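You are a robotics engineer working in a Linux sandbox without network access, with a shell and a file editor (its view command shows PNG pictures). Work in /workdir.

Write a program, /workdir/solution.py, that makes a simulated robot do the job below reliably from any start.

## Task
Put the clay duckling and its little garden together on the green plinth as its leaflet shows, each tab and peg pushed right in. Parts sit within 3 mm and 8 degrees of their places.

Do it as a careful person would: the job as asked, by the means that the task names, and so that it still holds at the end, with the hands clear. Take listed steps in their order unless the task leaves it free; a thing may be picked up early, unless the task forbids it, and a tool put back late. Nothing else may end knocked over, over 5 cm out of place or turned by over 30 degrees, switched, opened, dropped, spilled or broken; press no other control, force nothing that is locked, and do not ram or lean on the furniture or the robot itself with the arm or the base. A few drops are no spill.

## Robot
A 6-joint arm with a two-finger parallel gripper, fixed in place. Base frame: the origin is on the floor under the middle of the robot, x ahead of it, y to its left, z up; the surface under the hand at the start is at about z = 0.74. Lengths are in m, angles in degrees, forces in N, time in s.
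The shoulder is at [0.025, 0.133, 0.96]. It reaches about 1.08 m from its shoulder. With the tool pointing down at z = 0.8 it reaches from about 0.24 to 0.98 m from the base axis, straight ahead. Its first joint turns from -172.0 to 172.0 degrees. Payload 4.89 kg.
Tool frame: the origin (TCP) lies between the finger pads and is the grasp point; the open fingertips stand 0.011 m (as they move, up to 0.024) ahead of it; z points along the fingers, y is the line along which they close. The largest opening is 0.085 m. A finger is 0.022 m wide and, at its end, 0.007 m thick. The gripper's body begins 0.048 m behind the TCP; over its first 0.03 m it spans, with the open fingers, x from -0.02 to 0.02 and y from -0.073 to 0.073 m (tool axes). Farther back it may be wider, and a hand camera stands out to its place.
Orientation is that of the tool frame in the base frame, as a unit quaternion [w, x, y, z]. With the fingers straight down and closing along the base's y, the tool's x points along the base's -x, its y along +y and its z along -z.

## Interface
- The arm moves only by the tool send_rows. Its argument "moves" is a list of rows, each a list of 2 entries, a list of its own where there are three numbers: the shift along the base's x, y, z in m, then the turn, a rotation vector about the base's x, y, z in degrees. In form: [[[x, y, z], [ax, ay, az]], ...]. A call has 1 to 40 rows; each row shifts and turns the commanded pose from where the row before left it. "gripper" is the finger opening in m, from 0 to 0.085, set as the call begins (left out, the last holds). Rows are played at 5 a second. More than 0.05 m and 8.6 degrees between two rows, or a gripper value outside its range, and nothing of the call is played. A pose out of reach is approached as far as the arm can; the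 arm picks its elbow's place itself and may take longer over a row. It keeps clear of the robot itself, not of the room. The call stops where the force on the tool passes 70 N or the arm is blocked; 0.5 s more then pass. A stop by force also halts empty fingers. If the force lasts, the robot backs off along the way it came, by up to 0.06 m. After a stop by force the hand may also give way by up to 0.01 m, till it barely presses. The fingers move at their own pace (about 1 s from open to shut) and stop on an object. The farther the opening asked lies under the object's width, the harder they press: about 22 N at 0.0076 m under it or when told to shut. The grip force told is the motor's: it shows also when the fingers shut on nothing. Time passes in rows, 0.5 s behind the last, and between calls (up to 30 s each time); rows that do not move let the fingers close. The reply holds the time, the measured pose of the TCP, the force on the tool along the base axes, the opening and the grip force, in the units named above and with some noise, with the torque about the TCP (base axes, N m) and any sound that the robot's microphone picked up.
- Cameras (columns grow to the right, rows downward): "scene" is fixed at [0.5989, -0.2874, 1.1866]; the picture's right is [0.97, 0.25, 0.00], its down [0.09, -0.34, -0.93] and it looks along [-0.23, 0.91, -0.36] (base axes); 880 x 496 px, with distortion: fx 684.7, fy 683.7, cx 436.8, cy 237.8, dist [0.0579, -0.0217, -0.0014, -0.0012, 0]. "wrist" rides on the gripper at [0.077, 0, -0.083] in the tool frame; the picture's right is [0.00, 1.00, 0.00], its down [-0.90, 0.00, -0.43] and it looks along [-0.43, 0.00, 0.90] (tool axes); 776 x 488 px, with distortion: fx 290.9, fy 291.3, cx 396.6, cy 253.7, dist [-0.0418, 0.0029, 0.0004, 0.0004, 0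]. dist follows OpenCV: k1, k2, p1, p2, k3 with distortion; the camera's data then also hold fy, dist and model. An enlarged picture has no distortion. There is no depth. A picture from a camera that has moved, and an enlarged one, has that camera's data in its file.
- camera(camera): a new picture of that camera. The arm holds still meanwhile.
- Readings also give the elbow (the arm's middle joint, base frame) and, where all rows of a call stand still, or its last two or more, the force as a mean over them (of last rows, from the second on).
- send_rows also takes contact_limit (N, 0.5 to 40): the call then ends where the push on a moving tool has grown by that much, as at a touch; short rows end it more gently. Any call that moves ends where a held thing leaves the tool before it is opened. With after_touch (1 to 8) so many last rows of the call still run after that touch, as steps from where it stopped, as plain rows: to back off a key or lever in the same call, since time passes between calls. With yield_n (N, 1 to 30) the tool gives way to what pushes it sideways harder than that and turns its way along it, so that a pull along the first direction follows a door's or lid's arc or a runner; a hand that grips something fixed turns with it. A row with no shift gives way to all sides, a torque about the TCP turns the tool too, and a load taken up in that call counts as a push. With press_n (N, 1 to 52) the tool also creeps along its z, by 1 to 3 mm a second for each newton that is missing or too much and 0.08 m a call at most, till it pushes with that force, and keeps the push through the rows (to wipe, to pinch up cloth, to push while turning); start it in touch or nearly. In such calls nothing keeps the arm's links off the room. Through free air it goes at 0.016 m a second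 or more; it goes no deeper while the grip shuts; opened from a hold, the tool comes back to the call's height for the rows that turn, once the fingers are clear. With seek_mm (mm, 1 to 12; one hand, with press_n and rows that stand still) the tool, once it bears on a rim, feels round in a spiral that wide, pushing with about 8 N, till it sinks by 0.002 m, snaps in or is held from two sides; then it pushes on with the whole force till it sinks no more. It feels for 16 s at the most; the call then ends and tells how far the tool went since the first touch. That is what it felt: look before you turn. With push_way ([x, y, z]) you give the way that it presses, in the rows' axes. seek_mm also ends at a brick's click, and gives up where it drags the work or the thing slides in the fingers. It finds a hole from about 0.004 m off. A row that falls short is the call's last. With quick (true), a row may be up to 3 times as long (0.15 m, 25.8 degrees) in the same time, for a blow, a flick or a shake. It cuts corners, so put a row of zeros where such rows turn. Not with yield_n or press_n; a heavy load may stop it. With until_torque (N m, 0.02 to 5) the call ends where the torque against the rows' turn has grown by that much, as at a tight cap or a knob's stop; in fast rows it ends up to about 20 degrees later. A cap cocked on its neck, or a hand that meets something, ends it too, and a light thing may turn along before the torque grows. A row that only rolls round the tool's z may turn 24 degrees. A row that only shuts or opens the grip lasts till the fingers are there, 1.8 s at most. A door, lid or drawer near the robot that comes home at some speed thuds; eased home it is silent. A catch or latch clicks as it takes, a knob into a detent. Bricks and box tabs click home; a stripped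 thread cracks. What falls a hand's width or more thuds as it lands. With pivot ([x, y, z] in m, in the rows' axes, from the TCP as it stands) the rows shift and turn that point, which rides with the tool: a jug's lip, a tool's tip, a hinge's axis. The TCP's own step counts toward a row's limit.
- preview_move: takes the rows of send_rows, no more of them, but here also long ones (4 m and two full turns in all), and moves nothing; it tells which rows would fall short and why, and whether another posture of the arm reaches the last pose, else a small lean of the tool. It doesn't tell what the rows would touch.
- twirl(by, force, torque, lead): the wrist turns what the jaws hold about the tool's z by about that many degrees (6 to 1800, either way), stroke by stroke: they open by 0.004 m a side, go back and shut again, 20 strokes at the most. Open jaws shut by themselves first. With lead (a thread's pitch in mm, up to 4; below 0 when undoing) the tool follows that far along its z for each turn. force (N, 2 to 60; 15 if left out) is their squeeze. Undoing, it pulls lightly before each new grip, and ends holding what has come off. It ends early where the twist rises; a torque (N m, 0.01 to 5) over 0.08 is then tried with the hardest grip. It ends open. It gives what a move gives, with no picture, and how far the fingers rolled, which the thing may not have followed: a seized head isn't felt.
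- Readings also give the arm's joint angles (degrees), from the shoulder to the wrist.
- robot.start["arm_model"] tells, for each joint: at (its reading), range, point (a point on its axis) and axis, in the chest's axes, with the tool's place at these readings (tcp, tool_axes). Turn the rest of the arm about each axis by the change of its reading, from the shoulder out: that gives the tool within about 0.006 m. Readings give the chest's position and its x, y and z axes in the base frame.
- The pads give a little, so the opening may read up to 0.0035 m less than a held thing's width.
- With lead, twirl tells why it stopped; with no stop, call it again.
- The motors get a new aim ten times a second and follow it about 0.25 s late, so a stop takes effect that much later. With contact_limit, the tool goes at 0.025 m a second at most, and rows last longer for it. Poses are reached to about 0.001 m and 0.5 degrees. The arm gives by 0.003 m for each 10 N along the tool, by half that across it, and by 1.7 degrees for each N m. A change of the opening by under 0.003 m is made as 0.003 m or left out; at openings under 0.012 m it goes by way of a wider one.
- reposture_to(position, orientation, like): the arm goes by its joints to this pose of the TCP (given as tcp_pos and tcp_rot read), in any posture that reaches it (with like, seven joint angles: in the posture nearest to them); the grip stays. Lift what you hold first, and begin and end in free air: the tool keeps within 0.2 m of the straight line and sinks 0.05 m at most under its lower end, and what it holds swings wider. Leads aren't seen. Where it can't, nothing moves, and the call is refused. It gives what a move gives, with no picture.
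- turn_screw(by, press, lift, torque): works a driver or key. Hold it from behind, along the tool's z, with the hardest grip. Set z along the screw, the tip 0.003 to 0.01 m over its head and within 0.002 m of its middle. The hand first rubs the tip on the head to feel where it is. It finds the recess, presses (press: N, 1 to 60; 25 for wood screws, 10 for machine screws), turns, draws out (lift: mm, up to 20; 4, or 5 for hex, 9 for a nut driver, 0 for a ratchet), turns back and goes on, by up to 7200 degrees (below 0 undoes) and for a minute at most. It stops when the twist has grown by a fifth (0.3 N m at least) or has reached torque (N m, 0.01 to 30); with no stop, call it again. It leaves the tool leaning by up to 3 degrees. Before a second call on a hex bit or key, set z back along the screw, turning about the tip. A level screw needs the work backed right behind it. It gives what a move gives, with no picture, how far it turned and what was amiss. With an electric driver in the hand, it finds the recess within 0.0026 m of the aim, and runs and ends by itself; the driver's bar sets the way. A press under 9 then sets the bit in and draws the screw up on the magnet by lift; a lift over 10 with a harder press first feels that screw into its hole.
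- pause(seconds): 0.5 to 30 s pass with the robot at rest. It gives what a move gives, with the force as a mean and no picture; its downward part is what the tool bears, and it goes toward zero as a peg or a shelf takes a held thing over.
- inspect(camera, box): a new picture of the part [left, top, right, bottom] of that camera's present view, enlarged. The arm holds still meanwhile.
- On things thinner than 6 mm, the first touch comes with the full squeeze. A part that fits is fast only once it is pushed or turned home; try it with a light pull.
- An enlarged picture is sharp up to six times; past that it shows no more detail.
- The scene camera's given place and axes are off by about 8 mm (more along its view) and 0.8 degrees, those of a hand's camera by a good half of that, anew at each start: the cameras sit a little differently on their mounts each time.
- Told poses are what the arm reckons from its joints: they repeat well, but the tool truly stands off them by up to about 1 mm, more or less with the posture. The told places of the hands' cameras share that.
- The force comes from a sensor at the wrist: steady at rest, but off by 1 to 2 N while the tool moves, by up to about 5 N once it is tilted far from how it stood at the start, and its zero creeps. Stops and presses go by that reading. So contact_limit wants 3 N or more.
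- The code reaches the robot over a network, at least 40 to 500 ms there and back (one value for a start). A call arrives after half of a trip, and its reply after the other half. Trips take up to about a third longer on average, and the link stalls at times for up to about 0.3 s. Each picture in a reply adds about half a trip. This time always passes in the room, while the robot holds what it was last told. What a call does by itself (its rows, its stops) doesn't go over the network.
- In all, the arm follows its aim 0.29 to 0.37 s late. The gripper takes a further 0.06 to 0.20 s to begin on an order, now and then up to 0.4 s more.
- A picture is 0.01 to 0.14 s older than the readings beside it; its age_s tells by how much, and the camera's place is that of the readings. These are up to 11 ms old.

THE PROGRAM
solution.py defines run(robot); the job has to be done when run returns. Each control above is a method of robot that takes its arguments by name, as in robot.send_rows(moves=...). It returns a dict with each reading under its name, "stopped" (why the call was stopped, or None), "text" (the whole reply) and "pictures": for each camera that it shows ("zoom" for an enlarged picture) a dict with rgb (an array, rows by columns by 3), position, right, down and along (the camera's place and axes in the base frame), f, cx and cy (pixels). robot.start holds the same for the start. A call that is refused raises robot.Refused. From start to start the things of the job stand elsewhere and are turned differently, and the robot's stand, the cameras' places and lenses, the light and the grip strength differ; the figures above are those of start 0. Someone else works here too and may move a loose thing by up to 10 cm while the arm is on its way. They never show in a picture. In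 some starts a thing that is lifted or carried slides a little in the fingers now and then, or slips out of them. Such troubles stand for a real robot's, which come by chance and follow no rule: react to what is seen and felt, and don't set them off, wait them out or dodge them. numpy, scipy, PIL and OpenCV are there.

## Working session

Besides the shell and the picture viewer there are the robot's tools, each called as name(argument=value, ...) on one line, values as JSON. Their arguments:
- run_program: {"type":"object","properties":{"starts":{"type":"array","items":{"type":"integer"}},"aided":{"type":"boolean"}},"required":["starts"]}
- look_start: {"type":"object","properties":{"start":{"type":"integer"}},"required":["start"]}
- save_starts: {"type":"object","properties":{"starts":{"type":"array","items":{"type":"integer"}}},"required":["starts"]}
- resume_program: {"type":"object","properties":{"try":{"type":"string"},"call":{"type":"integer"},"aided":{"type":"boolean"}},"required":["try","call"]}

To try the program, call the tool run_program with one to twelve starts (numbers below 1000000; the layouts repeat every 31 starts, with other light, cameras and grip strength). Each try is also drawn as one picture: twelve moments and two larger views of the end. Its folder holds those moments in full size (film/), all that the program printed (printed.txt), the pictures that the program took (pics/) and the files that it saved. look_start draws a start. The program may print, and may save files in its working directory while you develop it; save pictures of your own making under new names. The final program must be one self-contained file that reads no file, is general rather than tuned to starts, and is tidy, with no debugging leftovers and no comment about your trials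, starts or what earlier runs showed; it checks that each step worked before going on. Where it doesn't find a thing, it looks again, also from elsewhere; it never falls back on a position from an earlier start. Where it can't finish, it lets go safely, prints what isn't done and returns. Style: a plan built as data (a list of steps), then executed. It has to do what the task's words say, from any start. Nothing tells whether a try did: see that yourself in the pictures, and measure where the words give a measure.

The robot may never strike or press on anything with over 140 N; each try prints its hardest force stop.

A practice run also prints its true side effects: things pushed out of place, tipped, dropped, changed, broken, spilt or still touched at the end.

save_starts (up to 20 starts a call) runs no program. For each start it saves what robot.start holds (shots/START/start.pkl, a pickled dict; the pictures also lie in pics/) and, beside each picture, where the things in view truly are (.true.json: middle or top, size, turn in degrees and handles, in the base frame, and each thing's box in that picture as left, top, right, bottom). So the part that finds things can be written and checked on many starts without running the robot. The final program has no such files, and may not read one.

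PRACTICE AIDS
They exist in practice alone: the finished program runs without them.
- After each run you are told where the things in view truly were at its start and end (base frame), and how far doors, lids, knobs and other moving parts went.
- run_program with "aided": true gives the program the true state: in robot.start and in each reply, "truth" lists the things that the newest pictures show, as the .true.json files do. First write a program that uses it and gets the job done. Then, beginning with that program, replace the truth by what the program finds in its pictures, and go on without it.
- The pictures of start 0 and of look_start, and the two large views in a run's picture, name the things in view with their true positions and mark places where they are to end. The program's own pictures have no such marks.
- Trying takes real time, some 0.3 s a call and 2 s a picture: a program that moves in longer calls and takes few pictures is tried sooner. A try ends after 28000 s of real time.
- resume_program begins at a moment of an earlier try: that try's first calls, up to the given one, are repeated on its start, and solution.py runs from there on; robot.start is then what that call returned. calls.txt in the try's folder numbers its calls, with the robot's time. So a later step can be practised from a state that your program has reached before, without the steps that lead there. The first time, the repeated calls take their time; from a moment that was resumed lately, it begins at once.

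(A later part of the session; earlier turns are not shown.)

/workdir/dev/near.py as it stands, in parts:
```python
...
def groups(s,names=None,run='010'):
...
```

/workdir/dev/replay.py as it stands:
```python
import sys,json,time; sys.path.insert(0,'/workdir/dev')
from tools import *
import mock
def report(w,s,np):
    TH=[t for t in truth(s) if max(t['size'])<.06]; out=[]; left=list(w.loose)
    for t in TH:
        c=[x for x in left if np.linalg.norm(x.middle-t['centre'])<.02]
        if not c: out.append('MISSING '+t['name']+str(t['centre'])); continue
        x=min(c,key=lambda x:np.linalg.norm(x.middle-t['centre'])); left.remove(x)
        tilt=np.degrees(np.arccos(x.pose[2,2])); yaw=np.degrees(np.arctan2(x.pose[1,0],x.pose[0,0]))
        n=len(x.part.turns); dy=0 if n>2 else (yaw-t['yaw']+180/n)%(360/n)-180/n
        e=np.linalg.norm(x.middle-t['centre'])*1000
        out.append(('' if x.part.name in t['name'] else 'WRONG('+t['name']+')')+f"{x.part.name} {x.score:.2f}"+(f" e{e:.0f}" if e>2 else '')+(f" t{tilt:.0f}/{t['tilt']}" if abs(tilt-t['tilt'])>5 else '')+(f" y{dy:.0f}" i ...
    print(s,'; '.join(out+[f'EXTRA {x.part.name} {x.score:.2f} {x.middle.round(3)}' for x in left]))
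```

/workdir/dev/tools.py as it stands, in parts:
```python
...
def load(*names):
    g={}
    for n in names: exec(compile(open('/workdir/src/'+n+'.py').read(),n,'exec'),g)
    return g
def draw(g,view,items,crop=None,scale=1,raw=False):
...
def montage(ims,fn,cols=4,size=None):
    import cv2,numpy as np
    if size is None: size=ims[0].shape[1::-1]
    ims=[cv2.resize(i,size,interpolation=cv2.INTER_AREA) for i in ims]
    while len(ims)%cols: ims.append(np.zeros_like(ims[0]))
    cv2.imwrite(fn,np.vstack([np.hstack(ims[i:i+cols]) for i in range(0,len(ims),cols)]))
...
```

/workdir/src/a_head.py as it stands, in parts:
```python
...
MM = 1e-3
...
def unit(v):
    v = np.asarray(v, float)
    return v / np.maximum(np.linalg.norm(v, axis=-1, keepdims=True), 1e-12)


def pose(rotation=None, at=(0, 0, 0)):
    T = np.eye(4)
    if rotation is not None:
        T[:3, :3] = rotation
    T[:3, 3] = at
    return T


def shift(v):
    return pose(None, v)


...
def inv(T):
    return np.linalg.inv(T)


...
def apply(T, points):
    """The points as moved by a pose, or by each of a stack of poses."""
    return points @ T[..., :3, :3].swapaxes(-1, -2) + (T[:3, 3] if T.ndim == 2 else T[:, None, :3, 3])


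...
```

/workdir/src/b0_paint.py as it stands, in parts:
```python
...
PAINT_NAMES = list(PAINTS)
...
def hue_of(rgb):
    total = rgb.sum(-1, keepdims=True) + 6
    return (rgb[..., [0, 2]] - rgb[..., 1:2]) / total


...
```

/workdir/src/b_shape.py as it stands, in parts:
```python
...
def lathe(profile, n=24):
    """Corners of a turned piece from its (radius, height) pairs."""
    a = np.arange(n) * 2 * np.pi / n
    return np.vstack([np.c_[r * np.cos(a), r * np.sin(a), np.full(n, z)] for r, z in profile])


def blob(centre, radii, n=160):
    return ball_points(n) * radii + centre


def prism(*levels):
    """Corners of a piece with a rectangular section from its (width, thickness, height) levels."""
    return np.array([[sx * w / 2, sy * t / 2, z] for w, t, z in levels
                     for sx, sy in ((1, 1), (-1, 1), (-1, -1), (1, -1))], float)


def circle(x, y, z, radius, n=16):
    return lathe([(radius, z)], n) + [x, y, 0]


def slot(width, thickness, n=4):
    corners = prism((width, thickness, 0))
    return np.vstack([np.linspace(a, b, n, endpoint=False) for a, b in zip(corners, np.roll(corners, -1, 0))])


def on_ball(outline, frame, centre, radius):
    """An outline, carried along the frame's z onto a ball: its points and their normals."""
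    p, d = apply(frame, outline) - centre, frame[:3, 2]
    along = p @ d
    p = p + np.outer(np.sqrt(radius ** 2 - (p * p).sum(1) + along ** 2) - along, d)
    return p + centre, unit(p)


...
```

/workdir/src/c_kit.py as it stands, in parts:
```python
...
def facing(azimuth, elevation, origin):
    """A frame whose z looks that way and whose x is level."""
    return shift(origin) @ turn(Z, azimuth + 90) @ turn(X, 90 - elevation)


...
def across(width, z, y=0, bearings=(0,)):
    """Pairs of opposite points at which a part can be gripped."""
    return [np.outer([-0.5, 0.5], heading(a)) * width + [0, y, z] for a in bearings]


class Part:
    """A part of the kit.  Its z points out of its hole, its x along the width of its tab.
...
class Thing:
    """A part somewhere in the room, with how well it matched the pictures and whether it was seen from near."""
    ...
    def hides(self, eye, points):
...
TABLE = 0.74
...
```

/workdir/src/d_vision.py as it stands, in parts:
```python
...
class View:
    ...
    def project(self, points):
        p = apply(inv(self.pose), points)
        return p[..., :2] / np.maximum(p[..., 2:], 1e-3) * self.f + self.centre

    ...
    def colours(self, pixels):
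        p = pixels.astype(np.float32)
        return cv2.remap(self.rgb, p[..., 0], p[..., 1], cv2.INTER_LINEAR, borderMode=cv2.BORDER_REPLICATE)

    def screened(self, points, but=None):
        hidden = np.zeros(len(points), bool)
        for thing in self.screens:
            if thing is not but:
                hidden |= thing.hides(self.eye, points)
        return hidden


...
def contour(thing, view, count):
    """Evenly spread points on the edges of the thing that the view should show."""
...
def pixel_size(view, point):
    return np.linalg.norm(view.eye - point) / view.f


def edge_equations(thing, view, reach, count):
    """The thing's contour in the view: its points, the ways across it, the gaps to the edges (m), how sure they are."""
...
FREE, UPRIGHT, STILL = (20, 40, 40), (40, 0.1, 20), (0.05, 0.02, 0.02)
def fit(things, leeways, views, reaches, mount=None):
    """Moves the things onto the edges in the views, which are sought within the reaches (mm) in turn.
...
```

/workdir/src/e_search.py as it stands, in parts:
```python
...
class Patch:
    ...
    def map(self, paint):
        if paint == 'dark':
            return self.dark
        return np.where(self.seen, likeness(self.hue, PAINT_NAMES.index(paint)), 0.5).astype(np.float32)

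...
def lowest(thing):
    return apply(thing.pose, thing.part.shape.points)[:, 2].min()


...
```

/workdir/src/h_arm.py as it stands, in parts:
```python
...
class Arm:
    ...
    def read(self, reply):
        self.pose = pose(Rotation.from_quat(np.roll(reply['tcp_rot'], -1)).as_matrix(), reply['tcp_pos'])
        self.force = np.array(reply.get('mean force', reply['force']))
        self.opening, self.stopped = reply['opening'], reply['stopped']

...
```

```bash
cd /workdir && cat > /tmp/c.py <<'E'
from near import *
names=sys.argv[1].split(','); ims=[]
for s in map(int,sys.argv[2:]):
    P=pickle.load(open(f'/tmp/poses{s}.pkl','rb'))
    for w,me,t,N,Zm in groups(s,names):
        x=Thing(me.part,P[s,tuple(t['centre'])])
        for v in Zm:
            c=v.project(x.middle).astype(int); h=int(x.part.shape.radius*.95/pixel_size(v,x.middle))+8
            im=draw(g,v,[x] if os.environ.get('D') else []); ims.append(np.clip(cv2.getRectSubPix(im,(2*h,2*h),c.astype(float))*1.35,0,255).astype(np.uint8))
montage(ims,'/tmp/o.png',6,(260,260))
E
PYTHONPATH=dev python3 /tmp/c.py wing,tail,beak 3 9 12
```

```text
Traceback (most recent call last):
  File "/tmp/c.py", line 1, in <module>
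    from near import *
  File "/workdir/dev/near.py", line 4, in <module>
    g=loadall('i'); globals().update(g); np.set_printoptions(precision=2,suppress=True,linewidth=200)
  File "/workdir/dev/tools.py", line 29, in loadall
    return load(*[os.path.basename(f)[:-3] for f in sorted(glob.glob('/workdir/src/*.py')) if os.path.basename(f)<upto+'~'])
  File "/workdir/dev/tools.py", line 4, in load
    for n in names: exec(compile(open('/workdir/src/'+n+'.py').read(),n,'exec'),g)
                    ~~~~^^^^^^^^^^^^^^^^^^^^^^^^^^^^^^^^^^^^^^^^^^^^^^^^^^^^^^^^^^
  File "a_head", line 14, in <module>
ModuleNotFoundError: No module named 'cv2'
```

View /tmp/o.png

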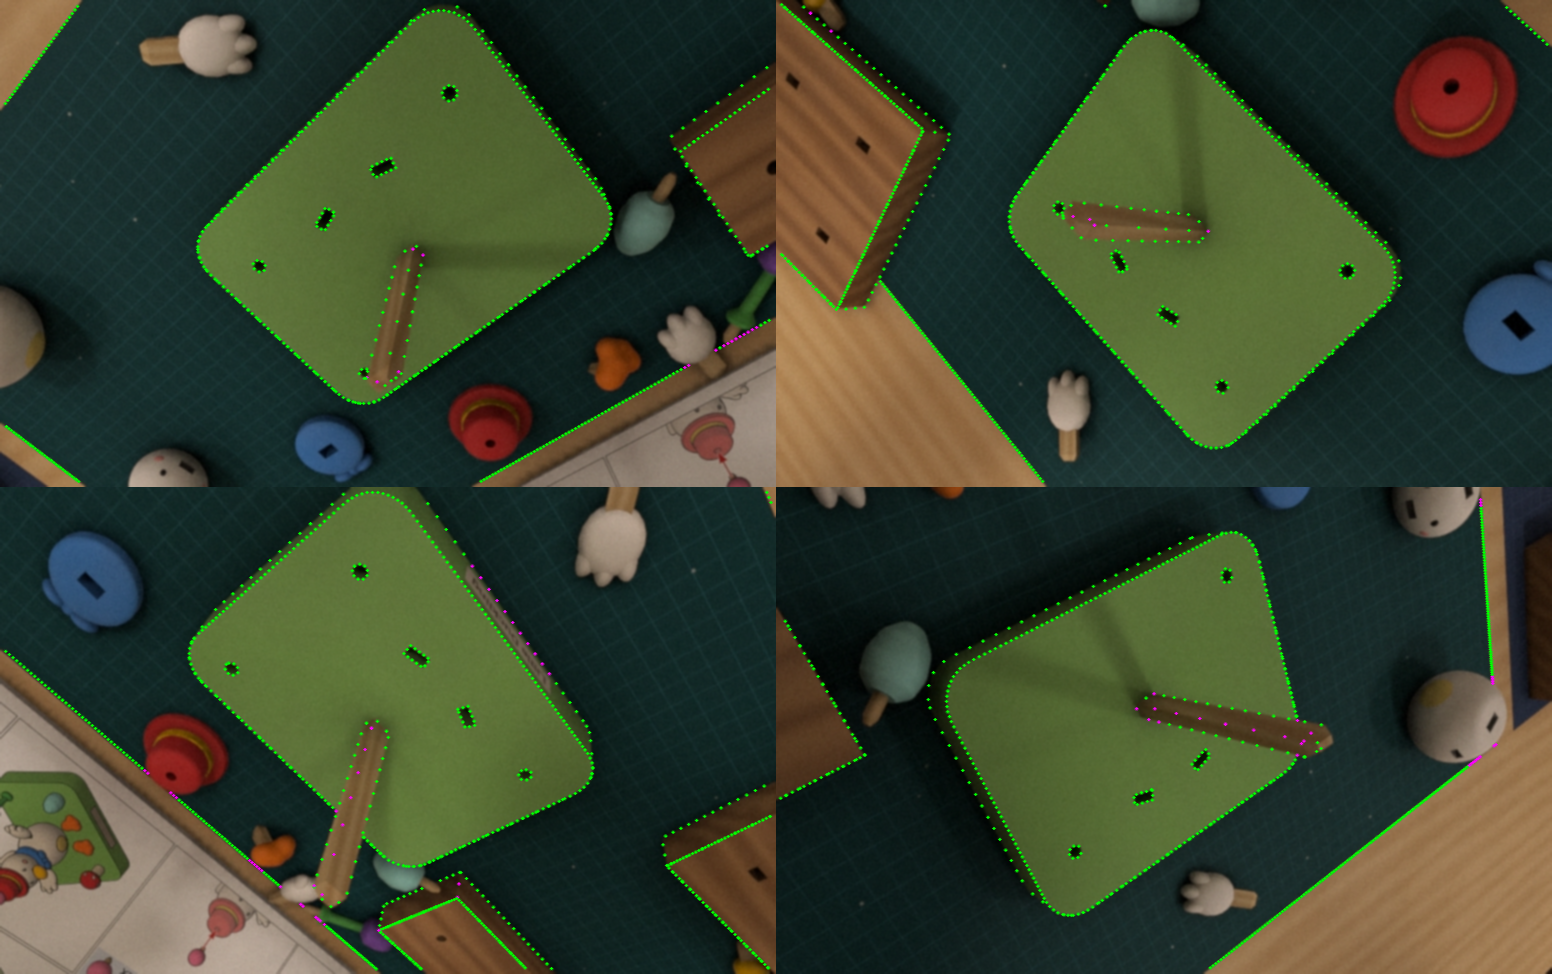

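```bash
cd /workdir && sed -i '1i import sys; sys.path.insert(0,"/workdir/dev")' /tmp/c.py && python3 /tmp/c.py wing,tail,beak 3 9 12
```

```text
(no output)
```

View /tmp/o.png

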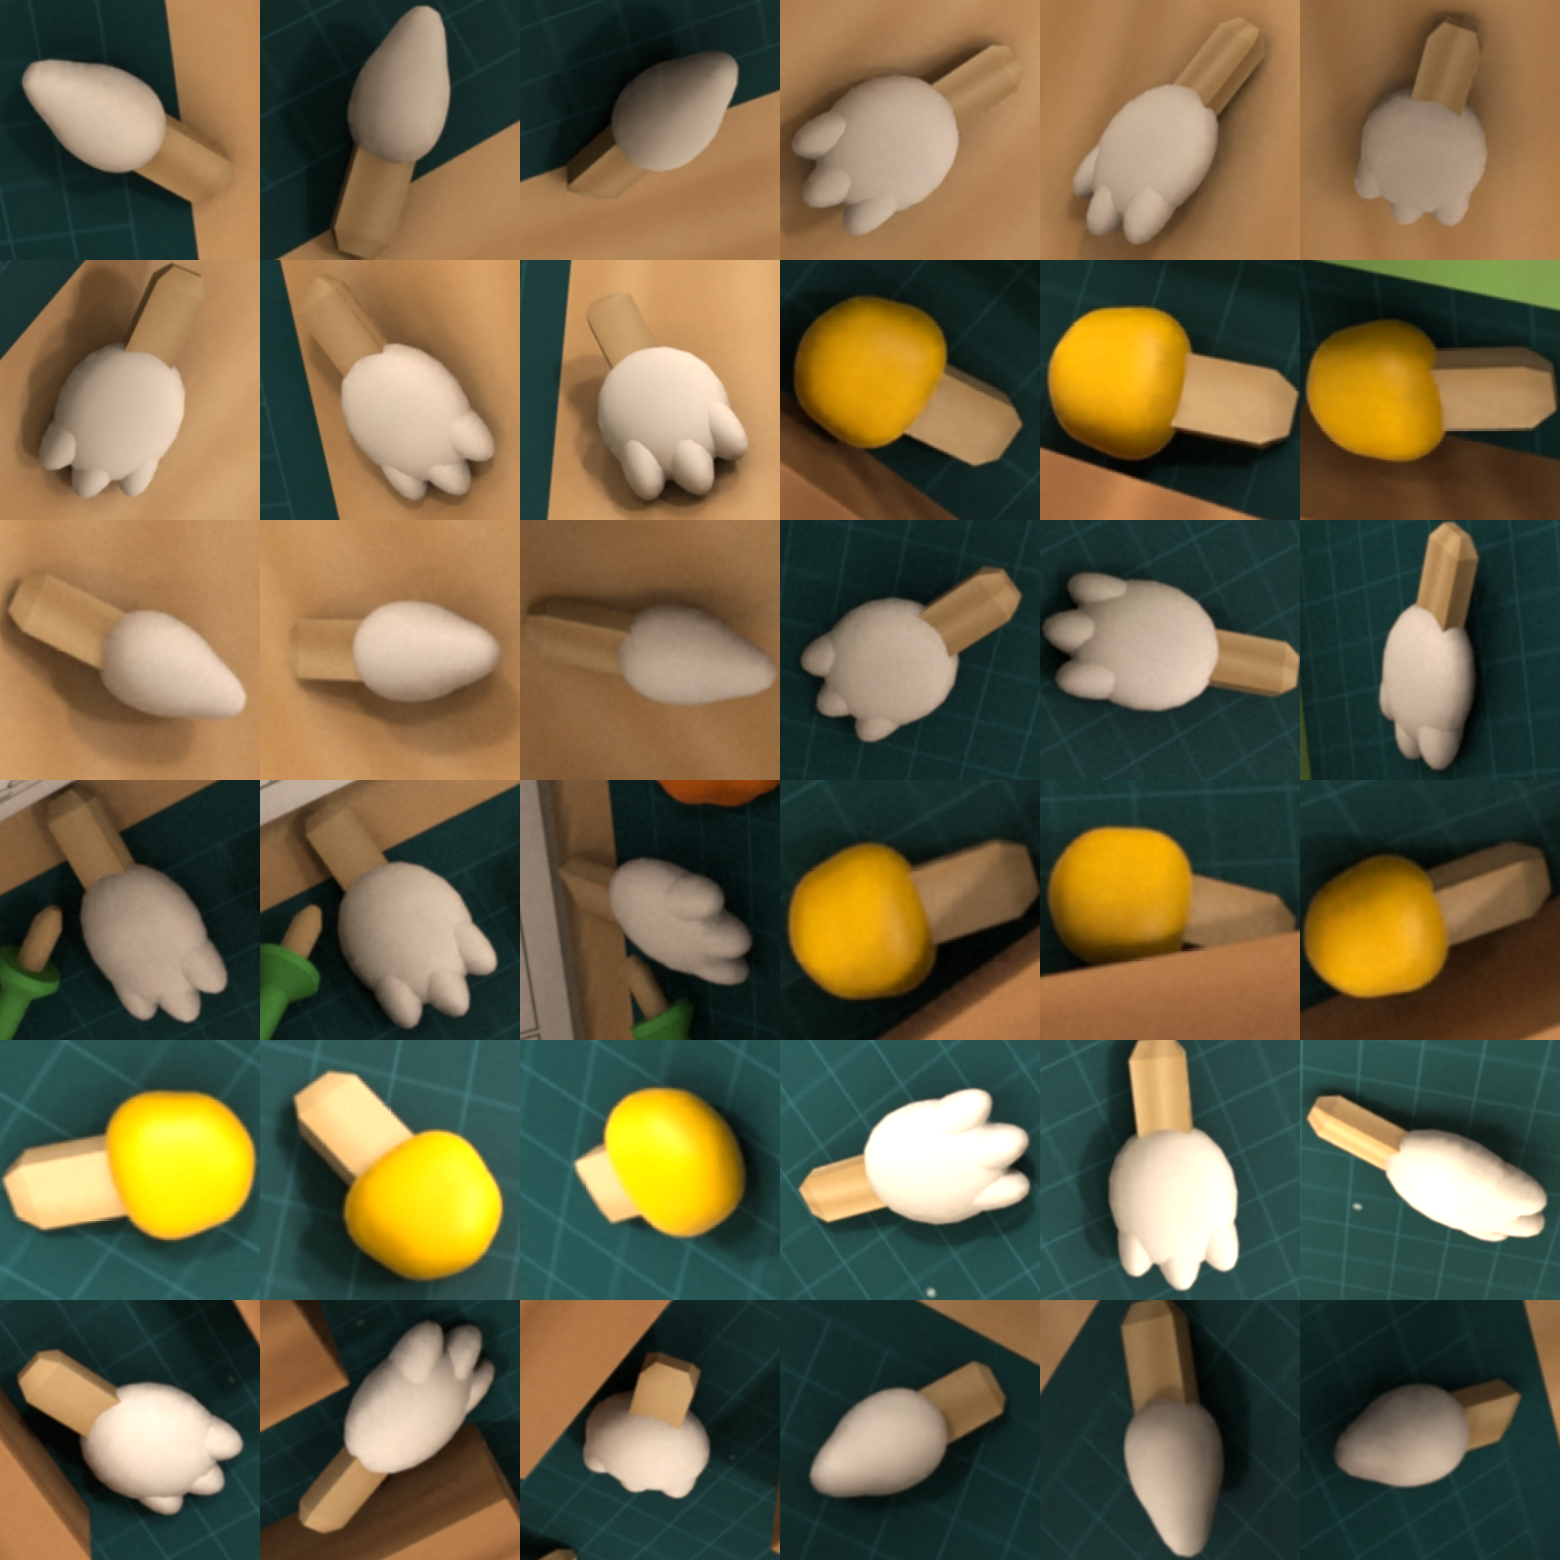

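```bash
cd /workdir && D=1 python3 /tmp/c.py foot,tulip,body,head,toadstool 3 0
```

```text
(no output)
```

View /tmp/o.png

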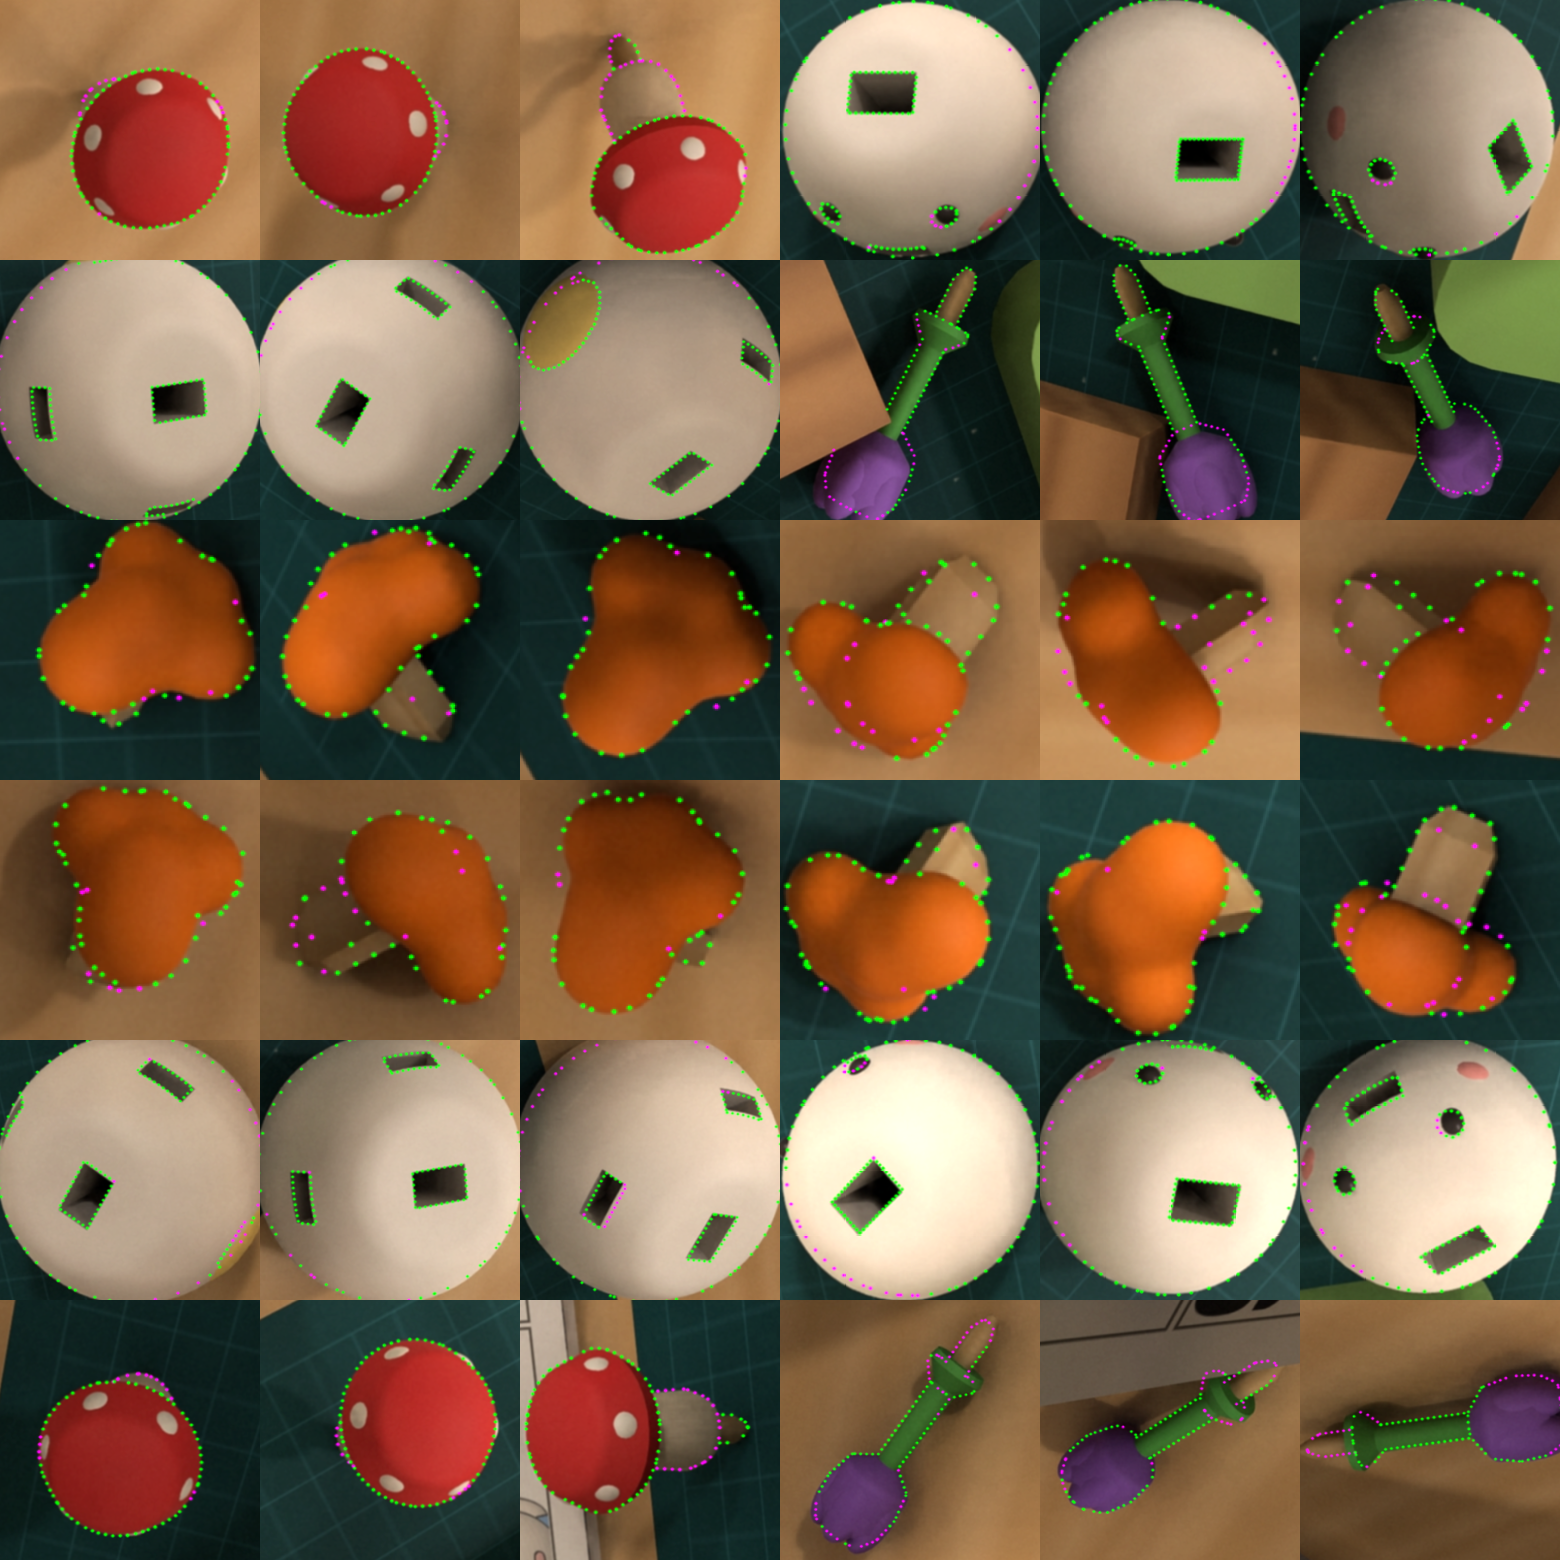

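```bash
cd /workdir && cat > dev/refit.py <<'E'
from near import *
exec(open('/workdir/dev/params2.py').read())
def verts(m): return np.vstack([c for _,c in m[0]]+[l for _,l,_ in m[1]])*MM
def refit(name,G,reaches=(2.5,2,1.5,1.2,1,.8,.7,.6,.5,.5),prior=.15):
    mk=globals()['m_'+name]; p=np.array(P0[name],float); p0=p.copy(); size=np.array(G[0][2]['size'])*1000
    nv=sum(len(V) for _,V,_ in G); N=6*len(G)+3*nv+len(p); sh=np.zeros((nv,3))
    for it,reach in enumerate(reaches):
        part=Part(name,'white',*mk(p)); S=part.shape; v0=verts(mk(p)); D=np.array([(verts(mk(p+.01*e))-v0)/.01 for e in np.eye(len(p))])/MM
        A=[];B=[];W=[]; j=0
        for i,(x,V,t) in enumerate(G):
            x.part=part
            for v in V:
                l=contour(x,v,300); world,across,gaps,sure,pixel,due=edge_equations(x,v,reach*MM,300)
                r=np.zeros((len(gaps),N)); r[:,6*i:6*i+6]=np.c_[across,np.cross(world-x.middle,across)/MM/20]; r[:,6*len(G)+3*j:][:,:3]=-across; j+=1
                e=S.ends[l.edge]; d=D[:,e[:,0]]*(1-l.share[:,None])+D[:,e[:,1]]*l.share[:,None]
                r[:,-len(p):]=(d*(across@x.pose[:3,:3])).sum(-1).T*(it>0); A.append(r);B.append(gaps/MM);W.append(sure)
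        A,B,W=map(np.concatenate,(A,B,W)); z=np.zeros(N)
        pr=np.r_[np.full(6*len(G),.01),np.full(3*nv,3.),np.full(len(p),prior)]; cur=np.r_[np.zeros(6*len(G)),sh.ravel(),p-p0]
        bb=lambda q:np.ptp(np.vstack([c for _,c in mk(q)[0]]),axis=0); Jb=np.zeros((3,N)); Jb[:,-len(p):]=np.array([(bb(p+.05*e)-bb(p))/.05 for e in np.eye(len(p))]).T
        for k in range(4):
            c=reach*.35; w=W/(1+((B-A@z)/c)**2)**2*.3
            z=np.linalg.solve((A.T*w)@A+np.diag(pr)+3*Jb.T@Jb,(A.T*w)@B-pr*cur+3*Jb.T@(size-bb(p)))
        p=p+z[-len(p):]; j=0
        for i,(x,V,t) in enumerate(G):
            d=z[6*i:6*i+6]; x.pose=shift(d[:3]*MM+x.middle)@pose(Rotation.from_rotvec(d[3:]/20).as_matrix())@shift(-x.middle)@x.pose
            for v in V: d=z[6*len(G)+3*j:][:3]; sh[j]+=d; v.pose=shift(d*MM)@v.pose; j+=1
    part=Part(name,'white',*mk(p)); sc=[]
    for x,V,t in G: x.part=part; fit([x],[FREE],V,(.7,.6)); sc.append(x.score)
    print(name,'med',np.median(abs(B-A@z)[W>.3]).round(3),p.round(1).tolist(),bb(p),size,np.array(sc))
    print('   up',[x.pose[2,:3].round(2).tolist() for x,_,_ in G],'low',np.array([(lowest(x)-TABLE)*1000 for x,_,_ in G]))
    return p
ims=[]
for name in sys.argv[1:]:
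    G=[]
    for s in (0,3,9,12):
        P=pickle.load(open(f'/tmp/poses{s}.pkl','rb'))
        for w,me,t,N,Zm in groups(s,[name]): G.append((Thing(me.part,P[s,tuple(t['centre'])]),Zm,t))
    refit(name,G); H={}
    for x,V,t in G:
        pts,nor,paints,_=x.part.spots
        for v in V:
            eye=apply(inv(x.pose),v.eye); ok=((unit(eye-pts)*nor).sum(1)>.5)&~x.part.shape.hides(eye,pts)&~v.screened(apply(x.pose,pts))
            if ok.any():
              h=hue_of(v.colours(v.project(apply(x.pose,pts[ok]))[None])[0])
              for k in np.unique(paints[ok]): H.setdefault(PAINT_NAMES[k],[]).append(np.median(h[paints[ok]==k],0))
    for k,h in H.items():
        if k!='dark': print('   ',k,*[np.round(np.percentile(h,q,axis=0),3).tolist() for q in (50,0,100)])
    for x,V,t in G[:4]:
        for v in V:
            c=v.project(x.middle).astype(int); h=int(x.part.shape.radius*1.0/pixel_size(v,x.middle))+8
            ims.append(np.clip(cv2.getRectSubPix(draw(g,v,[x]),(2*h,2*h),c.astype(float))*1.25,0,255).astype(np.uint8))
montage(ims,f'/tmp/r_{sys.argv[1]}.png',6,(240,240))
E
cat > dev/params2.py <<'E'
P0={}
def tb(L,q): return 'wood',prism((q[3],q[4],0),(q[0],q[1],q[2]),(q[0],q[1],L))
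def pg(L,q): return 'wood',lathe([(q[0],0),(q[1],q[2]),(q[1],L)],12)
T0=[9,4,3,5.4,1.7]; G0=[1.3,2.55,3]
def m_foot(p):
    q=p[5:]; heel=blob([0,q[0],q[1]],q[2:5],100); mid=blob([0,q[5],q[6]],q[7:10],100); sole=blob([0,q[21],q[22]],q[23:26],100)
    return [tb(15,p),('orange',np.vstack([heel,mid])),('orange',sole),*[('orange',blob([s*q[10],q[11],q[12]],q[13:16],80)) for s in(-1,1)],('orange',blob([0,q[16],q[17]],q[18:21],80))],[]
P0['foot']=T0+[4,16.9,6.7,6.9,6.2, -4,17.5,6.5,7,6.3, 6.4,-7.8,16.5,5.2,5.4,5.2, -10.5,17.1,5.4,4.7,4.7, -5.5,17.3,10,7.5,5.8]
def m_wing(p):
    q=p[5:]
    return [tb(18,p),('white',blob([0,0,q[0]],q[1:4])),('white',blob([0,0,q[4]],q[5:8],60)),*[('white',blob([s*q[8],0,q[9]],q[10:13],60)) for s in(-1,1)]],[]
P0['wing']=T0+[28,11.5,6.5,13.5,40.3,3.5,3.5,5.8,7.9,37.1,3.1,3.4,5.7]
def pairs(q): return np.reshape(q,(-1,2))
def m_tail(p): return [tb(18,p),('white',lathe(pairs(p[5:])))],[]
P0['tail']=T0+[2.4,14.9,5.6,17,7.3,20.9,7.5,24.5,6.2,29.2,3.3,36.3,1.2,38.6]
def m_beak(p): return [tb(15,p),('yellow',lathe(pairs(p[6:]))*[1,p[5]/10,1])],[]
P0['beak']=T0+[6.4,4,13.7,8.1,15.8,9.5,19,8.9,24,7.7,27.4,5.2,29.4,1.9,30.8]
def m_egg(p): return [pg(13,p),('mint',lathe(pairs(p[3:])))],[]
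P0['egg']=G0+[6,12.2,9.6,15.8,11,23.3,9.1,32.1,4.9,38,2.1,40]
def m_toadstool(p): return [pg(13,p),('wood',lathe(pairs(np.r_[p[3:8],32]))),('red',lathe(pairs(p[8:])))],[]
P0['toadstool']=G0+[6.2,11.9,7.1,15.2,5.8, 12.2,31,13.6,34.4,10.7,41.1,7,43.8,2,45]
def m_tulip(p): return [pg(13,p),('leaf',lathe(pairs(p[3:9]))),('leaf',lathe([(p[9],13),(p[9],40)],12)),('purple',lathe(pairs(p[10:])))],[]
P0['tulip']=G0+[5.7,12,6.1,13.4,3.2,16, 2.7, 3,38,7,41,8.7,47,8.2,53,5,57.5]
def m_bobble(p): return [pg(9,p),('pink',blob([0,0,p[3]],[p[4],p[4],p[5]],240))],[]
P0['bobble']=G0+[15.5,8.6,8.5]
def ell(r,rz,zc,top,n=15):
    a=np.linspace(np.arcsin(max(-zc/rz,-1)),np.arcsin(min((top-zc)/rz,1)),n); return lathe(list(zip(r*np.cos(a),zc+rz*np.sin(a))),40)
BZ=np.array([0,.03,.08,.16,.27,.4,.52,.64,.76,.86,.93,.975,1])
def m_body(p):
    h,sw,st,ww,wt,we,wz,wr,te,tz,tr,be,br,bq=p[:14]; c=np.array([0,0,23])
    marks=[('dark',slot(sw,st)+[0,0,h],Z),('dark',slot(sw,st),-Z)]
    marks+=[('dark',*on_ball(slot(ww,wt),facing(az,el,[0,0,z]),c,r)) for az,el,z,r in((0,we,wz,wr),(180,we,wz,wr),(90,te,tz,tr))]
    marks+=[('belly',*on_ball(circle(0,0,0,br),facing(-90,be,c),c,bq))]
    return [('white',lathe(list(zip(p[14:],BZ*h)),40))],marks
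P0['body']=[46,10.6,6.6,9.7,4.4,34.5,20,26.7,39,20,26.7,-6,9.6,26.7]+list(np.sqrt(26.7**2-(BZ*46-23)**2))
def m_head(p):
    h,sw,st,ww,wt,we,wz,wr,ea,ee,er,eq=p[:12]; c=np.array([0,0,18])
    marks=[('dark',slot(sw,st)+[0,0,h],Z),('dark',slot(sw,st),-Z),('dark',*on_ball(slot(ww,wt),facing(-90,we,[0,0,wz]),c,wr))]
    marks+=[('dark',*on_ball(circle(0,0,0,er,8),facing(-90+s*ea,ee,c),c,eq)) for s in(-1,1)]
    return [('white',lathe(list(zip(p[12:],BZ*h)),40))],marks
P0['head']=[36,10.6,6.6,9.6,4.2,0,18,21.3,29,24,2.1,21.5]+list(np.sqrt(21.3**2-(BZ*36-17.1)**2))
def m_collar(p):
    r0,r1,z1,r2,h,sw,st=p[:7]; q=p[7:]
    return [('blue',lathe([(r0,0),(r1,q[10]),(r1,z1),(r2,h)],32)),('blue',blob([0,q[0],q[1]],q[2:5],60))]+[('blue',blob([s*q[5],q[6],q[1]],q[7:10],60)) for s in(-1,1)],[('dark',slot(sw,st)+[0,0,h],Z),('dark',slot(sw,st),-Z)]
P0['collar']=[17.5,19,5.4,17.3,8,10.6,6.6,-21,3.5,3.4,3.1,3.5,6.6,-19.9,7.5,3.9,5,2]
def m_hat(p): return [('red',lathe([(p[0],0),(p[1],p[2]),(p[3],p[4])],32)),('yellow',lathe([(p[5],3),(p[5],p[6])],32)),('red',lathe([(p[7],3),(p[8],p[9]),(p[10],p[11]),(p[12],p[13])],32))],[('dark',circle(0,0,p[13],p[14]),Z)]
P0['hat']=[21.1,22,1.8,21.2,3.8,15,8.3,14.5,14,19,13.3,20.4,9,23,2.8]
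E
cd dev; (python3 refit.py foot tulip toadstool > /tmp/o1 2>&1 & python3 refit.py body head collar > /tmp/o2 2>&1; wait); cat /tmp/o1 /tmp/o2
```

```text
foot med 0.08 [9.2, 4.1, 3.0, 5.5, 1.8, 4.0, 16.9, 6.8, 6.9, 6.4, -3.5, 17.3, 8.0, 6.9, 6.8, 6.4, -7.7, 16.6, 5.3, 5.5, 5.2, -10.6, 17.2, 5.8, 4.6, 4.6, -6.9, 16.7, 11.4, 7.7, 6.0] [23.22 26.1  24.02] [23. 26. 24.] [0.68 0.72 0.79 0.59 0.71 0.71 0.72 0.68]
   up [[-0.24, 0.72, 0.65], [-0.0, 0.7, 0.71], [0.0, 0.71, 0.71], [-0.24, 0.72, 0.66], [0.01, 0.7, 0.71], [0.01, 0.71, 0.7], [0.0, 0.71, 0.7], [-0.24, 0.71, 0.66]] low [0.71 0.42 0.44 0.99 0.65 0.81 0.15 1.09]
    wood [0.10999999940395355, -0.11999999731779099] [0.08699999749660492, -0.15199999511241913] [0.15199999511241913, -0.10499999672174454]
    orange [0.3479999899864197, -0.2240000069141388] [0.3240000009536743, -0.23499999940395355] [0.3659999966621399, -0.21299999952316284]
tulip med 0.083 [1.9, 2.6, 2.6, 6.1, 10.6, 6.5, 12.7, 3.2, 16.5, 2.9, 3.1, 37.6, 8.3, 41.4, 9.0, 46.6, 9.2, 53.2, 7.3, 56.2] [18.33 18.33 56.18] [18. 18. 56.] [0.59 0.71 0.71 0.65]
   up [[-1.0, -0.01, 0.07], [0.68, 0.74, 0.06], [-0.25, 0.97, 0.06], [-0.83, 0.56, 0.08]] low [0.92 0.27 0.08 0.78]
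    wood [0.10199999809265137, -0.12700000405311584] [0.0949999988079071, -0.14399999380111694] [0.1120000034570694, -0.11900000274181366]
    purple [0.14800000190734863, 0.19300000369548798] [0.14300000667572021, 0.18400000035762787] [0.1509999930858612, 0.19900000095367432]
    leaf [-0.21400000154972076, -0.29499998688697815] [-0.2240000069141388, -0.3059999942779541] [-0.20499999821186066, -0.28299999237060547]
toadstool med 0.041 [1.3, 2.6, 2.9, 6.2, 11.7, 7.1, 15.0, 5.9, 12.3, 31.2, 13.6, 34.5, 10.6, 41.2, 7.0, 43.8, 2.0, 45.0] [27.17 27.17 45.  ] [27. 27. 45.] [0.85 0.81 0.83 0.8 ]
   up [[-0.0, -0.02, 1.0], [-0.01, -0.02, 1.0], [-0.01, -0.03, 1.0], [-0.01, -0.02, 1.0]] low [0.77 0.55 0.27 1.16]
    red [0.503000020980835, -0.01899999938905239] [0.47699999809265137, -0.02199999988079071] [0.5149999856948853, -0.017999999225139618]
    wood [0.05900000035762787, -0.08100000023841858] [0.05400000140070915, -0.09200000017881393] [0.08699999749660492, -0.07000000029802322]
body med 0.042 [46.0, 10.6, 6.6, 9.6, 4.5, 34.2, 19.6, 26.7, 38.8, 19.7, 26.9, -5.9, 9.7, 26.9, 13.6, 15.7, 18.4, 23.1, 25.5, 26.9, 26.5, 26.1, 24.1, 21.4, 18.3, 15.7, 13.6] [53.75 53.75 46.04] [53. 53. 46.] [0.84 0.85 0.83 0.85]
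   up [[0.0, 0.01, 1.0], [0.0, 0.0, 1.0], [-0.0, 0.01, 1.0], [-0.0, 0.0, 1.0]] low [0.12 0.59 0.38 0.92]
    white [0.04100000113248825, -0.0430000014603138] [0.035999998450279236, -0.04800000041723251] [0.04800000041723251, -0.035999998450279236]
head med 0.079 [36.1, 10.5, 6.6, 9.6, 4.9, -0.2, 17.4, 21.0, 29.7, 23.5, 2.2, 21.0, 12.7, 13.9, 15.9, 18.3, 20.4, 21.0, 21.0, 21.0, 18.9, 16.4, 13.9, 11.4, 9.8] [42.02 42.02 36.13] [43. 41. 36.] [0.68 0.68 0.66 0.68]
   up [[-0.01, -0.01, 1.0], [-0.0, -0.01, 1.0], [0.0, -0.01, 1.0], [0.01, -0.0, 1.0]] low [-0.14  0.38 -0.23  0.97]
    white [0.039000000804662704, -0.04100000113248825] [0.03400000184774399, -0.050999999046325684] [0.04100000113248825, -0.035999998450279236]
collar med 0.032 [18.3, 19.0, 6.3, 16.6, 8.6, 10.5, 6.5, -21.1, 3.5, 3.5, 3.0, 3.6, 6.3, -20.0, 7.7, 3.9, 5.0, 1.0] [37.99 43.07 10.02] [38. 43. 10.] [0.91 0.92 0.9  0.91]
   up [[0.0, -0.01, 1.0], [0.0, -0.0, 1.0], [-0.0, 0.01, 1.0], [-0.0, -0.0, 1.0]] low [0.55 0.46 0.13 0.73]
    blue [-0.12600000202655792, 0.1420000046491623] [-0.13099999725818634, 0.12999999523162842] [-0.12200000137090683, 0.14800000190734863]
```

```bash
cd /workdir/dev; sed -i 's/np.round(np.percentile(h,q,axis=0),3)/np.round(np.percentile(np.array(h,float),q,axis=0),3)/' refit.py; (python3 refit.py wing tail beak > /tmp/o1 2>&1 & python3 refit.py egg bobble hat > /tmp/o2 2>&1; wait); cat /tmp/o1 /tmp/o2; python3 -c "
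import cv2,numpy as np
a=cv2.imread('/tmp/r_foot.png');b=cv2.imread('/tmp/r_body.png'); cv2.imwrite('/tmp/o.png',np.vstack([a[:960],b[:960]])[::1])"
```

```text
wing med 0.057 [9.1, 4.2, 3.0, 5.5, 1.9, 28.1, 11.5, 6.5, 13.6, 40.1, 3.6, 3.7, 6.0, 7.9, 37.0, 3.1, 3.6, 6.0] [22.99 12.96 45.96] [23. 13. 46.] [0.71 0.76 0.69 0.67 0.8  0.73 0.78 0.76]
   up [[0.31, 0.94, 0.12], [0.3, 0.95, 0.12], [0.31, 0.94, 0.11], [0.1, 0.97, -0.2], [0.1, 0.97, -0.21], [0.3, 0.95, 0.12], [0.28, 0.95, 0.12], [-0.08, -0.97, -0.22]] low [-0.65 -0.13 -0.5  -0.2  -0.38 -0.86 -0.29  0.12]
    white [0.041, -0.044] [0.034, -0.049] [0.05, -0.034]
    wood [0.099, -0.116] [0.085, -0.125] [0.109, -0.106]
tail med 0.041 [9.1, 4.1, 3.2, 5.4, 1.7, 2.6, 14.9, 5.8, 17.3, 7.2, 20.4, 7.5, 24.5, 6.5, 28.5, 3.3, 36.5, 1.3, 38.9] [14.94 14.94 38.89] [15. 15. 39.] [0.85 0.79 0.62 0.9 ]
   up [[-0.04, 0.97, 0.25], [-0.04, 0.97, 0.25], [0.04, 0.97, 0.25], [-0.02, 0.97, 0.24]] low [ 0.25  0.   -0.02  0.63]
    white [0.043, -0.043] [0.037, -0.054] [0.05, -0.039]
    wood [0.104, -0.118] [0.098, -0.128] [0.116, -0.112]
beak med 0.053 [9.1, 4.1, 3.1, 5.4, 1.7, 6.3, 4.3, 14.0, 8.0, 15.5, 9.5, 18.7, 9.0, 23.8, 7.6, 27.5, 5.2, 29.5, 1.8, 30.9] [19.09 12.09 30.91] [19. 12. 31.] [0.84 0.81 0.8  0.82]
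   up [[0.05, 0.97, 0.22], [0.08, 0.97, 0.22], [0.08, 0.97, 0.22], [0.04, 0.98, 0.21]] low [-0.16  0.49  0.26  0.45]
    wood [0.088, -0.11] [0.074, -0.117] [0.103, -0.103]
    yellow [0.156, -0.376] [0.14, -0.402] [0.173, -0.36]
egg med 0.044 [1.2, 2.6, 2.9, 5.4, 11.9, 9.6, 16.0, 11.0, 23.6, 9.2, 32.1, 5.0, 38.2, 2.1, 40.0] [22.03 22.03 39.98] [22. 22. 40.] [0.91 0.9  0.86 0.92]
   up [[-0.01, -0.01, 1.0], [0.0, -0.0, 1.0], [0.54, -0.81, -0.24], [-0.0, 0.0, 1.0]] low [ 0.56  0.52 -0.32  0.82]
    mint [-0.08, -0.047] [-0.089, -0.056] [-0.075, -0.034]
    wood [0.101, -0.128] [0.07, -0.142] [0.109, -0.121]
bobble med 0.022 [0.9, 2.6, 3.2, 15.5, 8.6, 8.5] [17.12 17.11 23.95] [17. 17. 24.] [0.97 0.96 0.92]
   up [[-0.0, 0.0, 1.0], [0.0, 0.0, 1.0], [0.0, -0.0, 1.0]] low [0.05 0.44 0.9 ]
    pink [0.226, 0.038] [0.221, 0.028] [0.235, 0.04]
    wood [0.094, -0.125] [0.089, -0.135] [0.13, -0.113]
hat med 0.033 [21.0, 22.0, 1.9, 21.2, 3.9, 15.0, 8.3, 14.5, 14.0, 19.1, 13.3, 20.4, 9.0, 23.0, 2.8] [43.98 43.98 22.98] [44. 44. 23.] [0.84 0.87 0.84]
   up [[-0.0, 0.0, 1.0], [0.0, 0.0, 1.0], [-0.0, 0.0, 1.0]] low [0.43 0.75 0.18]
    red [0.503, -0.019] [0.474, -0.021] [0.523, -0.016]
    yellow [0.236, -0.318] [0.215, -0.364] [0.364, -0.167]
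```

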